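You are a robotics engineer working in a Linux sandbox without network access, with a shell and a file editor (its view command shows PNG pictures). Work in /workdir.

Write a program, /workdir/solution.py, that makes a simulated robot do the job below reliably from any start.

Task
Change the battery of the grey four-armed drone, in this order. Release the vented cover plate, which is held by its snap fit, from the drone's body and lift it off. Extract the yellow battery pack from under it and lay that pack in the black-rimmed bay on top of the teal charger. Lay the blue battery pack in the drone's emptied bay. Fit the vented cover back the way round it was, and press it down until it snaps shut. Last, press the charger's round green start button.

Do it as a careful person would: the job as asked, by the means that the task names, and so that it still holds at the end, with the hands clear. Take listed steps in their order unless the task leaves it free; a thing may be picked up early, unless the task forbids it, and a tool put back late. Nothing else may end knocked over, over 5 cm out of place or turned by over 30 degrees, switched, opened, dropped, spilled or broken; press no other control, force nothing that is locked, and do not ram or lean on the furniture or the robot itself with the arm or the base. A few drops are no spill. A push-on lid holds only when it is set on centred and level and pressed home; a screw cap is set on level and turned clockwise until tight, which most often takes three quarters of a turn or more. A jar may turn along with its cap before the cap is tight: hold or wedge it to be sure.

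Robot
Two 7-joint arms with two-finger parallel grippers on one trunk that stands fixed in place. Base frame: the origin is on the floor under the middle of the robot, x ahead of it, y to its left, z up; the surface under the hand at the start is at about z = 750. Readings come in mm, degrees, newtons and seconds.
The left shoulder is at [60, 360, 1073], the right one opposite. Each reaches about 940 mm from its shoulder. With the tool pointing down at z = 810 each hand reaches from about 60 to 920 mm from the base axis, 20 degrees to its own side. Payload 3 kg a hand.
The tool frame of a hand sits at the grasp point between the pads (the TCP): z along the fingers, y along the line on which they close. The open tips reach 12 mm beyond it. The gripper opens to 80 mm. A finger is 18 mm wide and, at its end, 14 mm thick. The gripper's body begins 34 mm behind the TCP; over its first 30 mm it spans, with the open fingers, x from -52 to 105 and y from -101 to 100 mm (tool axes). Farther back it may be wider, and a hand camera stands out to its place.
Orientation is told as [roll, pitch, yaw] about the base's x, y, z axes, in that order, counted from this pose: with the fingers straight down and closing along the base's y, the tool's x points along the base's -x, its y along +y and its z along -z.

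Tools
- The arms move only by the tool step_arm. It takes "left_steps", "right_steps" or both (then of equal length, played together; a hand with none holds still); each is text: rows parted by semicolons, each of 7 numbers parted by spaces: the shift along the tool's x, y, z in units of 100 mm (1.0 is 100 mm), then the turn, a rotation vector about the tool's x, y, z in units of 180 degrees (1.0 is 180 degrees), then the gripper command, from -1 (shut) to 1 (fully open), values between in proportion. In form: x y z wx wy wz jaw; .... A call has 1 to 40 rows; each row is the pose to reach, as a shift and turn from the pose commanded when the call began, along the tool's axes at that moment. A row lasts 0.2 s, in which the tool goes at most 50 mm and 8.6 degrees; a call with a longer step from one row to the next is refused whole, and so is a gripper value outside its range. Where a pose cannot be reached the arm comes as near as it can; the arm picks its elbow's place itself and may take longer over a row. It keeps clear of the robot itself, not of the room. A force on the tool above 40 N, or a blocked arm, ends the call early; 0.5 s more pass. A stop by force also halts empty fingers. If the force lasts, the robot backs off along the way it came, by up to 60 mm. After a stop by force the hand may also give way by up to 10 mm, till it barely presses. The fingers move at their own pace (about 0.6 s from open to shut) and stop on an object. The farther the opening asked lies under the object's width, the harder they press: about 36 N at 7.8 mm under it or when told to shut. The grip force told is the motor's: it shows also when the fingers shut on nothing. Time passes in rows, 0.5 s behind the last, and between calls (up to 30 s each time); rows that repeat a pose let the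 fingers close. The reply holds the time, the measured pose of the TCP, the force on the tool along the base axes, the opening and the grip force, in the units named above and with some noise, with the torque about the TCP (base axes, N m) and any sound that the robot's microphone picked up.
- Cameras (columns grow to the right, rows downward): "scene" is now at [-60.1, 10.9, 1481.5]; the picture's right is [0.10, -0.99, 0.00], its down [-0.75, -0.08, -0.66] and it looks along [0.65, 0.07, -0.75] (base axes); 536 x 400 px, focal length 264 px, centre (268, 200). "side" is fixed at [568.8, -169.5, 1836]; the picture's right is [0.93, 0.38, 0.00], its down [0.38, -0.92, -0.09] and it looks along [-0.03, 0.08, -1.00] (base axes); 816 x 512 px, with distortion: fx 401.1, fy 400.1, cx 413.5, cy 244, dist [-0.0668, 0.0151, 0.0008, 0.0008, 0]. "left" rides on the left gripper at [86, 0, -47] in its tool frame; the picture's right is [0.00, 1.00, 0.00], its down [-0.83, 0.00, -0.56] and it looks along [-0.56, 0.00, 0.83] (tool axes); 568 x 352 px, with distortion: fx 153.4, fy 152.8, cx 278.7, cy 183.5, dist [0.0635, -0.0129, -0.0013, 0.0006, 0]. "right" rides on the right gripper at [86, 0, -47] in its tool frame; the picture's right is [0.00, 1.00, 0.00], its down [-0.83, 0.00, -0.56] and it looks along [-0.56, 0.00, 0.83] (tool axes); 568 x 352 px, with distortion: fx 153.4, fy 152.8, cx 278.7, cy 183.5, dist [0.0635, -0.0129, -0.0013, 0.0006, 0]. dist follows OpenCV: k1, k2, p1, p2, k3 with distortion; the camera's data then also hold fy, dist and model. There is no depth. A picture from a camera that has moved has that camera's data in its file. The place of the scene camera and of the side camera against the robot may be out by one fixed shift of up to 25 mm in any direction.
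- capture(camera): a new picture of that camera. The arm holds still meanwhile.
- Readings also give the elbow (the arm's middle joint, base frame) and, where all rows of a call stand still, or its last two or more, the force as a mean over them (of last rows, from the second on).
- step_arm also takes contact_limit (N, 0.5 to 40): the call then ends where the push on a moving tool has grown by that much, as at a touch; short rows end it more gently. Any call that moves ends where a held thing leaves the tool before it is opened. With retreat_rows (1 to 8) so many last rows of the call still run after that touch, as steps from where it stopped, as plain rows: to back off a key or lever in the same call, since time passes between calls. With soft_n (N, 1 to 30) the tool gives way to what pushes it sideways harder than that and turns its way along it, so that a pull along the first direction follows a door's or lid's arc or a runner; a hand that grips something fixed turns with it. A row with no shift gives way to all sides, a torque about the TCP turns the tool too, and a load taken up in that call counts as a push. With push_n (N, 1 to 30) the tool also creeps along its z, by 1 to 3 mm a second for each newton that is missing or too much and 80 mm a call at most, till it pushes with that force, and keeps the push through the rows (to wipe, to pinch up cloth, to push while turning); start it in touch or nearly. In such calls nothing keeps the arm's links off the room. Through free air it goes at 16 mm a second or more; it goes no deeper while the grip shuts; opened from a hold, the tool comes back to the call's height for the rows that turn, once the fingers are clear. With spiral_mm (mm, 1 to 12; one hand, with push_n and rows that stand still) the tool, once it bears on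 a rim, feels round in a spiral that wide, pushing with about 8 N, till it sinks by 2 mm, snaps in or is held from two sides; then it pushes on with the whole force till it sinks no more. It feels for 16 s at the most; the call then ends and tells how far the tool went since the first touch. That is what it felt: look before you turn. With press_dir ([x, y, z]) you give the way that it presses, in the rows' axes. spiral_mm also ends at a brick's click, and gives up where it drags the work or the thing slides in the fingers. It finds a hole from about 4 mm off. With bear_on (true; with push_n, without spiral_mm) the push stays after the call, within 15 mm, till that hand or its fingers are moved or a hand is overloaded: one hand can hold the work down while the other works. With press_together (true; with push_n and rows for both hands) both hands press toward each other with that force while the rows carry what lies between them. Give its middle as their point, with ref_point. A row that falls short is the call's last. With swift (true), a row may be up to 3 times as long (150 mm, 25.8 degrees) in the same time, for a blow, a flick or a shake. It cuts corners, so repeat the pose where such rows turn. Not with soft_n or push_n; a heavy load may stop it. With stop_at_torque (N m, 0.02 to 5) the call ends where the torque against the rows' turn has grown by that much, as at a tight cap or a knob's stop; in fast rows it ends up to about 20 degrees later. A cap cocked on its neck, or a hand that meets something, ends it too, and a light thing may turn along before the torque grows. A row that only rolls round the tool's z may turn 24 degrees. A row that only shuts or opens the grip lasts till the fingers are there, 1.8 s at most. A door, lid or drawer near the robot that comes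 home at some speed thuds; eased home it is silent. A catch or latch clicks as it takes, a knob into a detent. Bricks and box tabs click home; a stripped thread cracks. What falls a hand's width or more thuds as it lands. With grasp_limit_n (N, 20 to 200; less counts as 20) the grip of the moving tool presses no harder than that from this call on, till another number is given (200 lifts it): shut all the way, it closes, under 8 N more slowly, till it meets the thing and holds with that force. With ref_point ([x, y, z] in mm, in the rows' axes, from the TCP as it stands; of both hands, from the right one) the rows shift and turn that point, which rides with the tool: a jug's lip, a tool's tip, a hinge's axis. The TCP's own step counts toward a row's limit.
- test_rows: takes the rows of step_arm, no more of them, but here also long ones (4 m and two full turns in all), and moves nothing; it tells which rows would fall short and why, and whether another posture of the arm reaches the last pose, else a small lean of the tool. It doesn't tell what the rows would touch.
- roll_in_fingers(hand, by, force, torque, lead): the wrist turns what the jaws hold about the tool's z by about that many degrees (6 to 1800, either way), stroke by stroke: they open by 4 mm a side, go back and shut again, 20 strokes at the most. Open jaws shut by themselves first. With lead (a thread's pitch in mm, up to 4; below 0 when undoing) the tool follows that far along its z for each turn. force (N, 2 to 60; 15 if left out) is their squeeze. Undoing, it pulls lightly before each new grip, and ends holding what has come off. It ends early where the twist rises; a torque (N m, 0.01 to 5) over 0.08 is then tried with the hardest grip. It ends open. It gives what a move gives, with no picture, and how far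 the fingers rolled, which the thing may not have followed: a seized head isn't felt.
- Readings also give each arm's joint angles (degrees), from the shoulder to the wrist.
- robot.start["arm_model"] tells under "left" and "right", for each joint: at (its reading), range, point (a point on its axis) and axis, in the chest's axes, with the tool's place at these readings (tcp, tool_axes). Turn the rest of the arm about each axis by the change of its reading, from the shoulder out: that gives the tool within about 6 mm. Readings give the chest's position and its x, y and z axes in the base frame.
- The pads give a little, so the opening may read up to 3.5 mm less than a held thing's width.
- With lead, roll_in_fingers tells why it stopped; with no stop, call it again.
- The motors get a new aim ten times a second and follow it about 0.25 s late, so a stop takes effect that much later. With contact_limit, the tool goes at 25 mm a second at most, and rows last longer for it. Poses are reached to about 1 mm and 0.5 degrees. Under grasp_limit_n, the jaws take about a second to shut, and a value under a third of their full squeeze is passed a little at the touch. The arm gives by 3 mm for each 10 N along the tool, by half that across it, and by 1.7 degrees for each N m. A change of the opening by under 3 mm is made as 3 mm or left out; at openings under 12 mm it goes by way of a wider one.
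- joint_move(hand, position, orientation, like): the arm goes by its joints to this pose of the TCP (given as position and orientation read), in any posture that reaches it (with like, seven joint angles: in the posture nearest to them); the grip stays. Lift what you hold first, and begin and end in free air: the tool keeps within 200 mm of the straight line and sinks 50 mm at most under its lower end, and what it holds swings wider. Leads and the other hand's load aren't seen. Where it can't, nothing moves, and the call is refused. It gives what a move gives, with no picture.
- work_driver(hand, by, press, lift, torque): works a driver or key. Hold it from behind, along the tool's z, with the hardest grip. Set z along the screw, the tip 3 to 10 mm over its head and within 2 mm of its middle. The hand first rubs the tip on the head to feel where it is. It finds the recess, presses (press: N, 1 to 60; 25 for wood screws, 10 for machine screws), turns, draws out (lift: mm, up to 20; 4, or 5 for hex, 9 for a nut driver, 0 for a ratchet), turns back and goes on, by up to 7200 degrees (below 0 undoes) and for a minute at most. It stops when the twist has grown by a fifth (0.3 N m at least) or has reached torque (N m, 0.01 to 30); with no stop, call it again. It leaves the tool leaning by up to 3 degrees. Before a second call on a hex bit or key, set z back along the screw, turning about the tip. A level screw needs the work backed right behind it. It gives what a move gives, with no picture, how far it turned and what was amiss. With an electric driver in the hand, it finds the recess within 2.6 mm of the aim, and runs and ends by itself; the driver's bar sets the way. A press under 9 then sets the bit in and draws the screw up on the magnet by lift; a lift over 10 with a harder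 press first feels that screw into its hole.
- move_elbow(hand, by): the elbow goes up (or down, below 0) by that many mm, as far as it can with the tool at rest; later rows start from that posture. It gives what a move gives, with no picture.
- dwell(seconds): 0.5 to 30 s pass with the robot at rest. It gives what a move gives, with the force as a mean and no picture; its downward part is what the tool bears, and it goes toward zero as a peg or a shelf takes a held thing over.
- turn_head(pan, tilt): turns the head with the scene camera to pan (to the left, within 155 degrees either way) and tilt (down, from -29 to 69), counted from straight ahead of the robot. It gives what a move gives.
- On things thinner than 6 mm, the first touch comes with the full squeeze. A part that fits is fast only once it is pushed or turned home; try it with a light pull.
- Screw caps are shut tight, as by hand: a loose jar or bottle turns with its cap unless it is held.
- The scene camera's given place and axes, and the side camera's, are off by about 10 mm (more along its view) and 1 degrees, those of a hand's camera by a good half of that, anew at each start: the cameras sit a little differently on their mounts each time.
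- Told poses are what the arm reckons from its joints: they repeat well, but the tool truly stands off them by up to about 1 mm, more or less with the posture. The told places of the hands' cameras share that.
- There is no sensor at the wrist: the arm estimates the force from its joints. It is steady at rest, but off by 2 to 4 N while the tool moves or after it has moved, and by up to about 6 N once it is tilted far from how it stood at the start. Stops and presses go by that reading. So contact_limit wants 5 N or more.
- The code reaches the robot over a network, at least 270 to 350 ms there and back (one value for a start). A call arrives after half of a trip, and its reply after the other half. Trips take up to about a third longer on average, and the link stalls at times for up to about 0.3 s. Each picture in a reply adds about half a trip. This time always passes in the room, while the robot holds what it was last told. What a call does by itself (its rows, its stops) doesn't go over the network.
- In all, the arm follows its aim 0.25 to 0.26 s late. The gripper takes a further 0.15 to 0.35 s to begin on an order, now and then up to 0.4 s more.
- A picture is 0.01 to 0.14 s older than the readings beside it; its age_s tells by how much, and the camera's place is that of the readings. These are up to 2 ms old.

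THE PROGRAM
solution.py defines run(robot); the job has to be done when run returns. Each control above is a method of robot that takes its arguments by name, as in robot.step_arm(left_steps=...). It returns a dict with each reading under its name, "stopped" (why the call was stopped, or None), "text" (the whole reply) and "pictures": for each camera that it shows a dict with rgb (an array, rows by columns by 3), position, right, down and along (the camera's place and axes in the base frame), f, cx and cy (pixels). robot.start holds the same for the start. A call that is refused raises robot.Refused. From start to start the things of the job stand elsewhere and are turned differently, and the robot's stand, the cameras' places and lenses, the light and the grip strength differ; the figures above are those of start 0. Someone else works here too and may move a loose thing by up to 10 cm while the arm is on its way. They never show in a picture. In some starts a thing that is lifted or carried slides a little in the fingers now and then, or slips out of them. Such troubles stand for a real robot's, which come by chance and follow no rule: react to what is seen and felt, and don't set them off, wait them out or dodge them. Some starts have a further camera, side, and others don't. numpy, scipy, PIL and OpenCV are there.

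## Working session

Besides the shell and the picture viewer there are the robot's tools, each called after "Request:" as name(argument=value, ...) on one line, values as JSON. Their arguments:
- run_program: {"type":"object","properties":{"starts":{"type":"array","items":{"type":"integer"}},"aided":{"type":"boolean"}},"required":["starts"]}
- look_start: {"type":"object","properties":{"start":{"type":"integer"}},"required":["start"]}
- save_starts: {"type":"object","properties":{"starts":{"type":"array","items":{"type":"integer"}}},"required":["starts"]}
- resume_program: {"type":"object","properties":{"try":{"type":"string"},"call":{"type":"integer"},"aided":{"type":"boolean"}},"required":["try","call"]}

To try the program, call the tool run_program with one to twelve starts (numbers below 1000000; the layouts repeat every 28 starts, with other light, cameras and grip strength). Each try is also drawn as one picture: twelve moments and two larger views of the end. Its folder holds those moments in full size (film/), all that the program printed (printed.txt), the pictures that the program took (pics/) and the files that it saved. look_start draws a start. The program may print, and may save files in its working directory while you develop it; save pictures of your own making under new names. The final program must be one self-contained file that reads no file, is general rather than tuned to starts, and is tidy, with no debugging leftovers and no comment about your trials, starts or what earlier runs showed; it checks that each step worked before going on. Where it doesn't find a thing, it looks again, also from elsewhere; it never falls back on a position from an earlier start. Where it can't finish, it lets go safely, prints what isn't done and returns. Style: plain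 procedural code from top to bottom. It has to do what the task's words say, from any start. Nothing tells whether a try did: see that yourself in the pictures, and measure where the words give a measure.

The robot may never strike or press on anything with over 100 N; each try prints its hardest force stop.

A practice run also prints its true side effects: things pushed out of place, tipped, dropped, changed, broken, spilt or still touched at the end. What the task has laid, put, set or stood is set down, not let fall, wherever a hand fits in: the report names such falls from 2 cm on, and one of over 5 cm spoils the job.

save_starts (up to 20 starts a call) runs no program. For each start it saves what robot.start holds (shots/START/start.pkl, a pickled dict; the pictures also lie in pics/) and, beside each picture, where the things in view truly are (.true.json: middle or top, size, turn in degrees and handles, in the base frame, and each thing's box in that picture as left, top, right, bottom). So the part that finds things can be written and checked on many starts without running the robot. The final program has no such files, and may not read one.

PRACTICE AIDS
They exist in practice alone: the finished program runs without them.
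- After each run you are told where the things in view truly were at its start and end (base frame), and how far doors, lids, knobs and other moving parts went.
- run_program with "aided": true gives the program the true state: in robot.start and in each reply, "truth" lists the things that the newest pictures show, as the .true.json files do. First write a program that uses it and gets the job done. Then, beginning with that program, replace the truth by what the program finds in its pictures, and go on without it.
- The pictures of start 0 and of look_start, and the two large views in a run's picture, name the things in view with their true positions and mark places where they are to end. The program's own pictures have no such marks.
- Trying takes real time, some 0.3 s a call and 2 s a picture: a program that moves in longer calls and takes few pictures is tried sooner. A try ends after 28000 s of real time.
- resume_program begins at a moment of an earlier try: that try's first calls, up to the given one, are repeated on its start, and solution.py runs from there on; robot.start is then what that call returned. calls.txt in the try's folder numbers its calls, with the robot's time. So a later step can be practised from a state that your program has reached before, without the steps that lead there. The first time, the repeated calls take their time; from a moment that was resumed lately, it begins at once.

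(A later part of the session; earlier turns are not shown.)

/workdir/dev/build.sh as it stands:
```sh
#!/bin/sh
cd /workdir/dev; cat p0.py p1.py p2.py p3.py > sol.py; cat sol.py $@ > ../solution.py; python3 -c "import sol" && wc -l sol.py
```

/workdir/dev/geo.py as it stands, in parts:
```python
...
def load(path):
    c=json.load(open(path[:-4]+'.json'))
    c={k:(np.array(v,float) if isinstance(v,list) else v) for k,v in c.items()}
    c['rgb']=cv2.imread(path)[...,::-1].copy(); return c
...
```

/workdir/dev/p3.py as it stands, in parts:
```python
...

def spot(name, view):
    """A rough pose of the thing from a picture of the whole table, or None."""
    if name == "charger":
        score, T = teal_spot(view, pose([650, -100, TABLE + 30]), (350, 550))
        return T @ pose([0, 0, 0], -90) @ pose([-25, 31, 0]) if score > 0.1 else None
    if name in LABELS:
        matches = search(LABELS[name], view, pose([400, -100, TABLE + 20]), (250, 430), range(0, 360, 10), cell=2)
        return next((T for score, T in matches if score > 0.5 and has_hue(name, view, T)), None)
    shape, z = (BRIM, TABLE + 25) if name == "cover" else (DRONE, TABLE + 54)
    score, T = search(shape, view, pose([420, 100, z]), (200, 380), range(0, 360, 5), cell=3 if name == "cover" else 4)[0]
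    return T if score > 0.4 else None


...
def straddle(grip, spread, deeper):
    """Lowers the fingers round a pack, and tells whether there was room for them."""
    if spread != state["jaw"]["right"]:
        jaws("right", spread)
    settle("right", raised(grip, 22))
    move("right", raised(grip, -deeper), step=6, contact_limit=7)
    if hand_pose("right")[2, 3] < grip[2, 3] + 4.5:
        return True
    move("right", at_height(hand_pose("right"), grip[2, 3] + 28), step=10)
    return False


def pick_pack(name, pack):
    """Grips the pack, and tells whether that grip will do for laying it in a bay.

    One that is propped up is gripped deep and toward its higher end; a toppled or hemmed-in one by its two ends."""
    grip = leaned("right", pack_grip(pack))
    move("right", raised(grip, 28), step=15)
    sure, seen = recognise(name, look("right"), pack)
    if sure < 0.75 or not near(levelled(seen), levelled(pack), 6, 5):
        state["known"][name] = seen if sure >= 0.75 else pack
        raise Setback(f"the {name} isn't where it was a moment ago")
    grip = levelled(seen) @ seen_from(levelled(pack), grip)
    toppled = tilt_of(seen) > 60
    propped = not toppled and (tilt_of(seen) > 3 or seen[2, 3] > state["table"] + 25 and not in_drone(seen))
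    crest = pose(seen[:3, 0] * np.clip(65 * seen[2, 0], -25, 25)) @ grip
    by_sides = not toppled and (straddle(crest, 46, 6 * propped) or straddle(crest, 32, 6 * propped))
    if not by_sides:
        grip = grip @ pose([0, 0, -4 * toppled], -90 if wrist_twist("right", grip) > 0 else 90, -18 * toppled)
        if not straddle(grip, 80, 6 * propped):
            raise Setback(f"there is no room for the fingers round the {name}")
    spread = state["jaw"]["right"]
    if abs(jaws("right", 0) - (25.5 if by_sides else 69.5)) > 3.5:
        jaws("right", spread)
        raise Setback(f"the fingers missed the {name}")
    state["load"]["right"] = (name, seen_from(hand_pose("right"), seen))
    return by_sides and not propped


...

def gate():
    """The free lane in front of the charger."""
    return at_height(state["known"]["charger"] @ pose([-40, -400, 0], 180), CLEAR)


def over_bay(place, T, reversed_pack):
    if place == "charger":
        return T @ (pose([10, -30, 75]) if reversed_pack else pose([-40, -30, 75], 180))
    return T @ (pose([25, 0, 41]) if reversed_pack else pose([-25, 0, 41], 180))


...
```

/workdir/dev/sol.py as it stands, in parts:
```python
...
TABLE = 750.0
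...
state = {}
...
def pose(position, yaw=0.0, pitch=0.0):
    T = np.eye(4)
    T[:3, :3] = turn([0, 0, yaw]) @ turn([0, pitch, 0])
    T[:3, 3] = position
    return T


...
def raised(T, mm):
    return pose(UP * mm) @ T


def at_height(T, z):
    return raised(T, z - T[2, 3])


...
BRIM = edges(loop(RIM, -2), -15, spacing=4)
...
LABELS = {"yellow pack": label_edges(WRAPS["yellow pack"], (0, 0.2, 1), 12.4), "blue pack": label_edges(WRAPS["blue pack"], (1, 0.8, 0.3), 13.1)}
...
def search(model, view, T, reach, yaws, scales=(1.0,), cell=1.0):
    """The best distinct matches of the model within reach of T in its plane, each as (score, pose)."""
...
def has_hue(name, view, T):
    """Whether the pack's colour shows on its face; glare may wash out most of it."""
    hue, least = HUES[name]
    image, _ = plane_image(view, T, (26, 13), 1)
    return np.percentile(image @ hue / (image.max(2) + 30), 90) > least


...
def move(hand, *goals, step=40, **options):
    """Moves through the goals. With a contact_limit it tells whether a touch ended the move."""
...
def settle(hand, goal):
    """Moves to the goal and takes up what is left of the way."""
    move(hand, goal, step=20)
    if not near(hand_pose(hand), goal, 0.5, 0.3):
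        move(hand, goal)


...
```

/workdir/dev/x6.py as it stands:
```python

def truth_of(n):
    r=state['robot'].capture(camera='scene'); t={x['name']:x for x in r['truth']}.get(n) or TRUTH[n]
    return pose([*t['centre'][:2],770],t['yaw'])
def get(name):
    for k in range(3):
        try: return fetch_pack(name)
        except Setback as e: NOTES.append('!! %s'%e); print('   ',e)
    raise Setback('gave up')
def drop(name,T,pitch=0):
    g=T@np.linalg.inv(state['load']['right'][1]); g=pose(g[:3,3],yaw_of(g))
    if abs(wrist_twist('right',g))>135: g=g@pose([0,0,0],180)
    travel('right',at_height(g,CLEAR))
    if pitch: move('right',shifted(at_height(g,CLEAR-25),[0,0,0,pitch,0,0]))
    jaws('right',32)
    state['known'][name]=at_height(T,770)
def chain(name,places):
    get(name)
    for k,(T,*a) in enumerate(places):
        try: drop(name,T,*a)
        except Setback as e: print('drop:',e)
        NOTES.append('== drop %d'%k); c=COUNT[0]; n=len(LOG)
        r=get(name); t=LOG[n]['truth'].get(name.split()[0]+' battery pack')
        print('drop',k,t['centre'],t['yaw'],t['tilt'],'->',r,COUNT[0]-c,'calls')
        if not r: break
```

View /workdir/v/a.png

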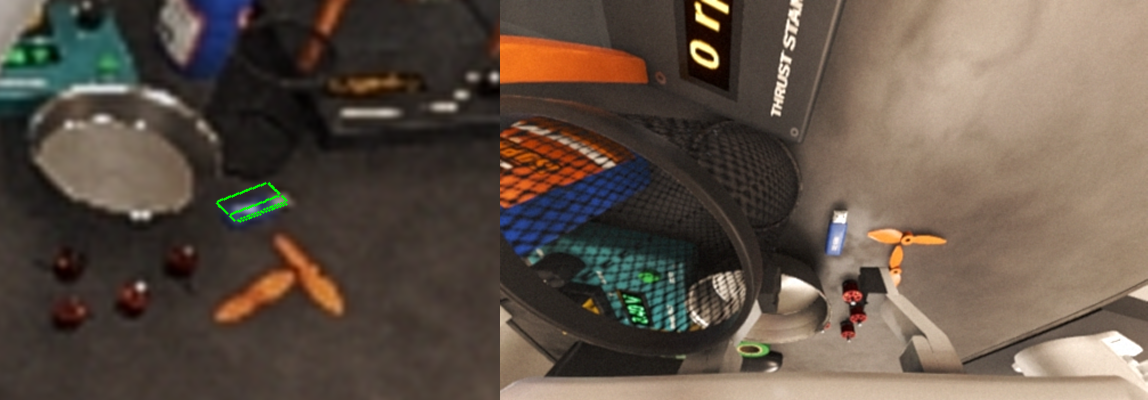

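```bash
cd /workdir; python3 - <<'E'
s=open('dev/p3.py').read()
old=s[s.index('        matches = search(LABELS[name], view, pose([400'):s.index('    shape, z = (BRIM')]
s=s.replace(old,'''        bare = pose((gate() @ [195, 60, 0, 1])[:3])
        matches = search(LABELS[name], view, at_height(bare, TABLE + 20), (230, 325), range(0, 360, 10), cell=2)
        return next((T for score, T in matches if score > 0.53 and has_hue(name, view, T)), None)
''')
g=s[s.index('def gate():'):s.index('def over_bay(')]
s=s.replace(g,'').replace('def spot(name, view):',g+'def spot(name, view):')
open('dev/p3.py','w').write(s)
E
cat > dev/x7.py <<'E'
def experiment():
    D=state['known']['drone']
    try: chain('blue pack',[(D@pose([65,60,0],30),),(D@pose([85,-50,0],0),),(D@pose([95,-5,0],60),),(D@pose([25,3,0],5),),(D@pose([12,4,0],25),),(D@pose([-20,0,0],0),)])
    except Setback as e: print(e)
E
python3 dev/res.py 041_start66 91 x6.py x7.py
```

```text
1142 sol.py
[0, 3, 31, 59, 91, 121, 146, 164]
```

Request:
resume_program(try="runs/041_start66", call=91, aided=true)

```text
start 66: the program ran to its end; ended at 772 s after 237 calls; force stops 0; side effects: drone frame/cap is still touched; blue battery pack was let fall 4 cm into its place; picture: runs/050_start66/film.png
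truly, at the start (base frame, mm): drone frame middle [365.0, 187.0, 780.0], turned -90.0 degrees; yellow battery pack middle [365.0, 169.0, 790.0], turned -90.0 degrees; charger bay top [812.0, -344.0, 780.0], turned -90.0 degrees; blue battery pack middle [473.0, -262.0, 760.0], turned 144.0 degrees; drone battery bay top [365.0, 169.0, 753.0], turned -102.0 degrees; charger start button middle [746.0, -420.0, 782.0], slid to -0.0 (shut 0.0, open 2.0); brushless motor middle [512.0, -381.0, 762.0], turned -25.0 degrees; alcohol spray trigger middle [754.0, -515.0, 930.0], turned to -0.0 degrees (shut 0.0, open 20.0); brushless motor middle [549.0, -334.0, 762.0], turned 60.0 degrees; brushless motor middle [531.0, -426.0, 762.0], turned -170.0 degrees; brushless motor middle [498.0, -332.0, 762.0], turned -70.0 degrees; steel parts dish middle [638.0, -400.0, 771.0], turned -90.0 degrees; orange propeller middle [505.0, -475.0, 753.0], turned -62.0 degrees; desktop computer middle [823.0, 88.0, 1091.0], turned -88.0 degrees; usb stick middle [593.0, -505.0, 754.0], turned -75.0 degrees; pen pot middle [670.0, -522.0, 799.0], turned -90.0 degrees
truly, at the end (base frame, mm): drone frame middle [363.0, 198.0, 780.0], turned -78.0 degrees; yellow battery pack middle [811.0, -345.0, 790.0], turned -90.0 degrees; charger bay top [812.0, -344.0, 780.0], turned -90.0 degrees; blue battery pack middle [366.0, 180.0, 763.0], turned 91.0 degrees; drone battery bay top [366.0, 181.0, 753.0], turned -91.0 degrees; charger start button middle [746.0, -420.0, 782.0], slid to -0.0 (shut 0.0, open 2.0); vented cover middle [384.0, 395.0, 803.0], turned -91.0 degrees; spare drone shell middle [421.0, 490.0, 765.0], turned -90.0 degrees; red printed clip middle [430.0, 485.0,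 763.0], turned -90.0 degrees; plastic spatula middle [278.0, 522.0, 761.0], turned 91.0 degrees; nylon belt pouch middle [526.0, 436.0, 766.0], turned -56.0 degrees; small screwdriver middle [365.0, 526.0, 754.0], turned -103.0 degrees; pouch flap middle [568.0, 372.0, 769.0], turned to -0.0 degrees (shut 93.0, open 0.0); jumper wire bag middle [517.0, 503.0, 751.0], turned -90.0 degrees; left control key middle [560.0, 287.0, 755.0], slid to -0.0 (shut 0.0, open 1.0); function key middle [561.0, 262.0, 755.0], slid to -0.0 (shut 0.0, open 1.0)
truly, parts that move: charger start button slides from 0 (shut) to 2 (open) mm: -0 at the start, -0 to -0 on the way, -0 at the end; alcohol spray trigger turns from 0 (shut) to 20 (open) degrees: -0 at the start, -0 to -0 on the way, -0 at the end; pouch flap turns from 93 (shut) to 0 (open) degrees: -0 at the start, -0 to -0 on the way, -0 at the end; mouse menu button slides from 0 (shut) to 1 (open) mm: -0 at the start, -0 to -0 on the way, -0 at the end; mouse main button slides from 0 (shut) to 1 (open) mm: -0 at the start, -0 to -0 on the way, -0 at the end; right alt key slides from 0 (shut) to 1 (open) mm: -0 at the start, -0 to -0 on the way, -0 at the end; menu key slides from 0 (shut) to 1 (open) mm: -0 at the start, -0 to -0 on the way, -0 at the end; right control key slides from 0 (shut) to 1 (open) mm: -0 at the start, -0 to -0 on the way, -0 at the end
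drop 0 [370.0, 37.0, 760.0] 46.0 180 -> True 59 calls
drop 1 [285.0, 105.0, 779.0] -104.0 33 -> True 32 calls
    there is no room for the fingers round the blue pack
drop 2 [336.0, 77.0, 760.0] -43.0 0 -> True 58 calls
    the blue pack is nowhere to be seen
    the blue pack is nowhere to be seen
    the blue pack is nowhere to be seen
gave up
```

```bash
cd /workdir; python3 dev/c.py 050 66 '== drop 2' 100 | cut -c1-130; python3 - <<'E'
import pickle,cv2,numpy as np,re
L=pickle.load(open('runs/050_start66/log.pkl','rb'))
N=open('runs/050_start66/notes.txt').read()
ids=[int(re.search(r'capture right #(\d+)',N[N.index('== drop %d'%k):]).group(1)) for k in (1,2,3)]
print(ids,L[-1]['truth']['blue battery pack'])
ims=[L[i]['cam']['rgb'][20:300,134:434] for i in ids]
cv2.imwrite('v/a.png',cv2.resize((255*(np.hstack(ims)/255.)**0.7).astype(np.uint8),None,fx=1.6,fy=1.6,interpolation=cv2.INTER_CUBIC)[...,::-1])
E
```

```text
== drop 2
206 R 336 76 831.8|-0 -0 137  o46.5  
208 right #21 b[336,77,760] -43 t0 d[364,168,753] -104 t v[384,394,804] -91 t0
 (blue pack) -> 1.27 [335.3 76.8 770.3 -0. -0. -44.4] 1.5s
209 R 335 76 799.6|0 0 136  o46.5  
210 right #22 v[384,395,804] -91 t0
 (blue pack) -> 1.35 [335.4 76.9 770.3 -0. -0. -44. ] 0.3s
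211 R 335 76 797.5|-0 -0 136 F-4,-6,11 o45.6  
212 R 336 77 796.7|-1 -0 136 F-5,-12,21 o44.3  
213 R 337 78 796.9|-2 -0 136 F-1,-5,6 o45.9  force on the tool changed b
214 R 337 78 797.6|-2 -0 136  o46.5  
215 R 337 78 797.8|-1 -0 136  o32.5  
216 R 335 76 793.7|0 -0 136  o32.5  
217 R 335 76 794.0|0 0 136  o32.5  
218 R 336 78 780.6|0 -0 136  o32.5  force on the tool changed b
219 R 335 78 799.0|0 0 136  o32.5  
220 R 335 78 798.9|0 0 136  o80.0  
221 R 335 77 793.7|0 -0 46  o80.0  
222 R 335 76 790.1|0 -0 46  o80.0  force on the tool changed b
223 R 335 76 799.4|0 -0 46  o80.0  
!! there is no room for the fingers round the blue pack
224 R 335 77 799.6|0 -0 46  o45.9  
225 R 335 76 831.5|0 -0 46  o45.9  
227 R 335 77 832.4|0 0 136  o45.9  
228 right #23 d[358,167,753] -98 t v[384,394,804] -91 t0
 (blue pack) -> 1.27 [335.4 76.7 770.3 -0. -0. -44.3] 1.5s
229 R 335 77 799.6|0 -0 136  o45.9  
230 right #24
 (blue pack) -> 1.40 [335.6 76.9 770.3 -0. -0. -44.1] 0.3s
231 R 336 77 797.5|-1 -0 136 F-1,-6,8 o45.3  
232 R 336 77 796.9|-1 0 136 F-1,-10,21 o45.0  
233 R 336 78 797.5|-2 -0 136 F-1,-5,5 o45.6  force on the tool changed b
234 R 337 78 797.9|-1 -0 136  o45.9  
235 R 337 78 798.1|-1 -0 136  o31.9  
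236 R 337 78 797.5|-1 0 136 F2,-2,8 o32.2  
237 R 337 77 796.8|-0 -0 136 F2,-5,18 o32.2  
238 R 336 77 797.8|-0 0 136 F-2,-2,5 o31.9  force on the tool changed b
239 R 335 76 798.6|0 -0 136  o32.2  
240 R 334 76 798.8|0 -0 136 F-1,-4,1 o79.7  
241 R 336 77 793.1|-0 0 46  o80.0  
242 R 336 76 792.8|0 0 46  o80.0  
243 R 335 77 771.6|-0 -0 46  o80.0  
244 R 335 77 771.7|-0 -0 46  o69.4  
245 R 335 77 847.2|-0 -0 46  o69.4  
246 scene #25 b[336,78,836] -44 t0 d[366,181,753] -91 t
 spot(blue pack) -> None 1.6s
248 R 411 -301 847.0|-0 0 90  o69.4  
249 R 410 -302 800.8|-0 0 90  o69.4  
250 R 410 -301 772.0|-0 0 90  o69.4  force on the tool changed b
251 R 410 -301 772.0|-0 0 90  o80.0  
252 R 410 -302 794.8|-0 0 90  o80.0  
253 R 410 -302 794.8|-0 0 90  o45.9  
254 R 409 -302 832.3|-0 0 90  o45.9  
256 R 410 -301 831.6|-0 0 180  o45.9  
257 right #26 b[410,-301,760] 0 t0
 (blue pack) -> 1.22 [ 408.8 -301. 770.3 -0. -0. -0.4] 1.8s
258 R 409 -301 800.0|0 0 180  o45.9  
259 right #27
 (blue pack) -> 1.32 [ 408.9 -300.9 770.3 -0. 0. -0.6] 0.3s
260 R 409 -301 793.6|0 0 179  o45.9  
261 R 409 -301 770.6|0 0 179  o45.9  
262 R 410 -301 771.0|0 -0 180  o25.4  
263 R 409 -300 832.5|0 -0 180  o25.4  
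265 R 363 143 832.5|-0 0 82  o25.4  
266 R 363 143 832.6|-0 0 82  o32.5  
== drop 3
267 R 363 143 832.5|-0 0 82  o46.5  
269 right #28 b[366,180,763] 91 t180 v[384,394,803] -91 t0
 (blue pack) -> 0.50 [376.7 160.4 773.3 0. 0. -99.3] 15.6s
270 scene #29 y[811,-345,790] -90 t0
 spot(blue pack) -> None 1.6s
272 R 440 -261 939.7|0 18 0  o46.5  
273 right #30 v[384,394,804] -91 t0
 spot(blue pack) -> None 1.6s
274 scene #31 v[384,394,803] -91 t0
 spot(blue pack) -> None 1.8s
276 R 471 -499 939.2|0 -5 10  o46.5  
277 right #32
 spot(blue pack) -> None 1.6s
278 scene #33
 spot(blue pack) -> None 1.5s
280 R 440 20 939.6|-0 18 40  o46.5  
281 right #34 v[384,394,804] -91 t0
 spot(blue pack) -> None 1.5s
282 scene #35
 spot(blue pack) -> None 1.6s
!! the blue pack is nowhere to be seen
283 R 440 20 939.7|-0 18 40  o46.5  
285 R 360 144 832.5|0 0 82  o46.5  
286 right #36
 (blue pack) -> 0.53 [374.4 151. 773.3 0. 0. -92.1] 18.5s
288 R 409 157 841.9|0 -0 82  o46.5  
289 right #37 v[385,394,804] -91 t0
 (blue pack) -> 0.64 [369.8 160.3 773.3 -0. -0. -91.2] 15.3s
291 R 314 130 832.2|-0 0 82  o46.5  
292 right #38 v[384,394,803] -91 t0
 (blue pack) -> 0.60 [356.1 162.5 773.3 0. -0. -94.5] 15.8s
293 scene #39
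 spot(blue pack) -> None 1.4s
295 R 440 -260 939.8|0 18 -0  o46.5  
[15, 21, 28] {'name': 'blue battery pack', 'centre': [366.0, 180.0, 763.0], 'size': [70.0, 26.0, 20.0], 'yaw': 91.0, 'tilt': 180, 'foot_top_z': [753.0, 773.0]}
```

View /workdir/v/a.png

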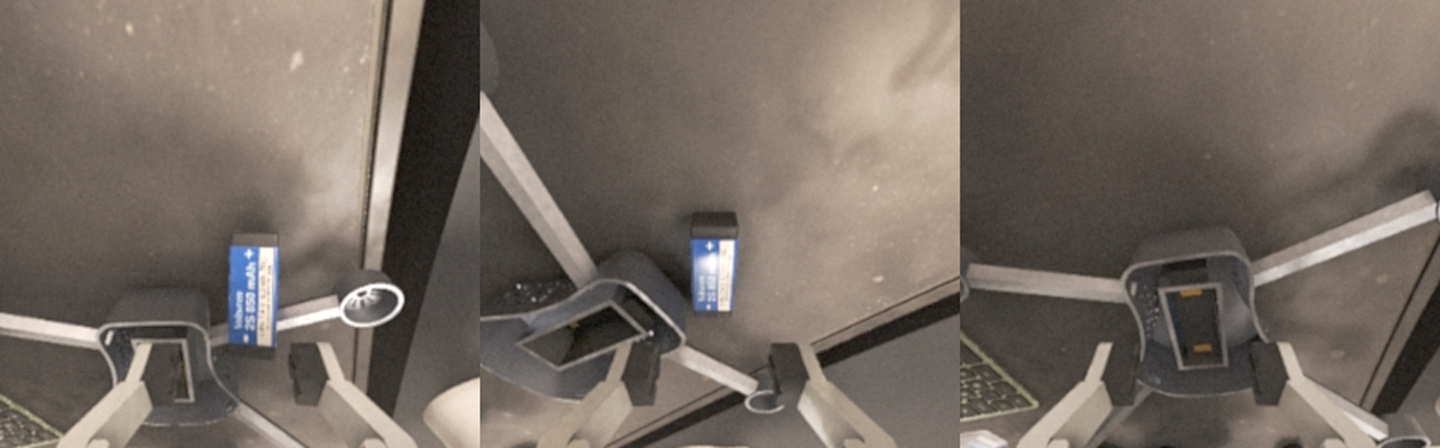

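```bash
cd /workdir; python3 - <<'E'
s=open('dev/p3.py').read()
s=s.replace('''    settle("right", raised(grip, 22))
    move("right", raised(grip, -deeper)''','''    settle("right", raised(grip, 30))
    move("right", raised(grip, -deeper)''')
s=s.replace('''grip[2, 3] + 28), step=10)''','''grip[2, 3] + 30), step=10)''')
s=s.replace('''    move("right", raised(grip, 28), step=15)''','''    move("right", raised(grip, 30), step=15)''')
open('dev/p3.py','w').write(s)
E
dev/build.sh dbg.py
```

```text
1142 sol.py
```

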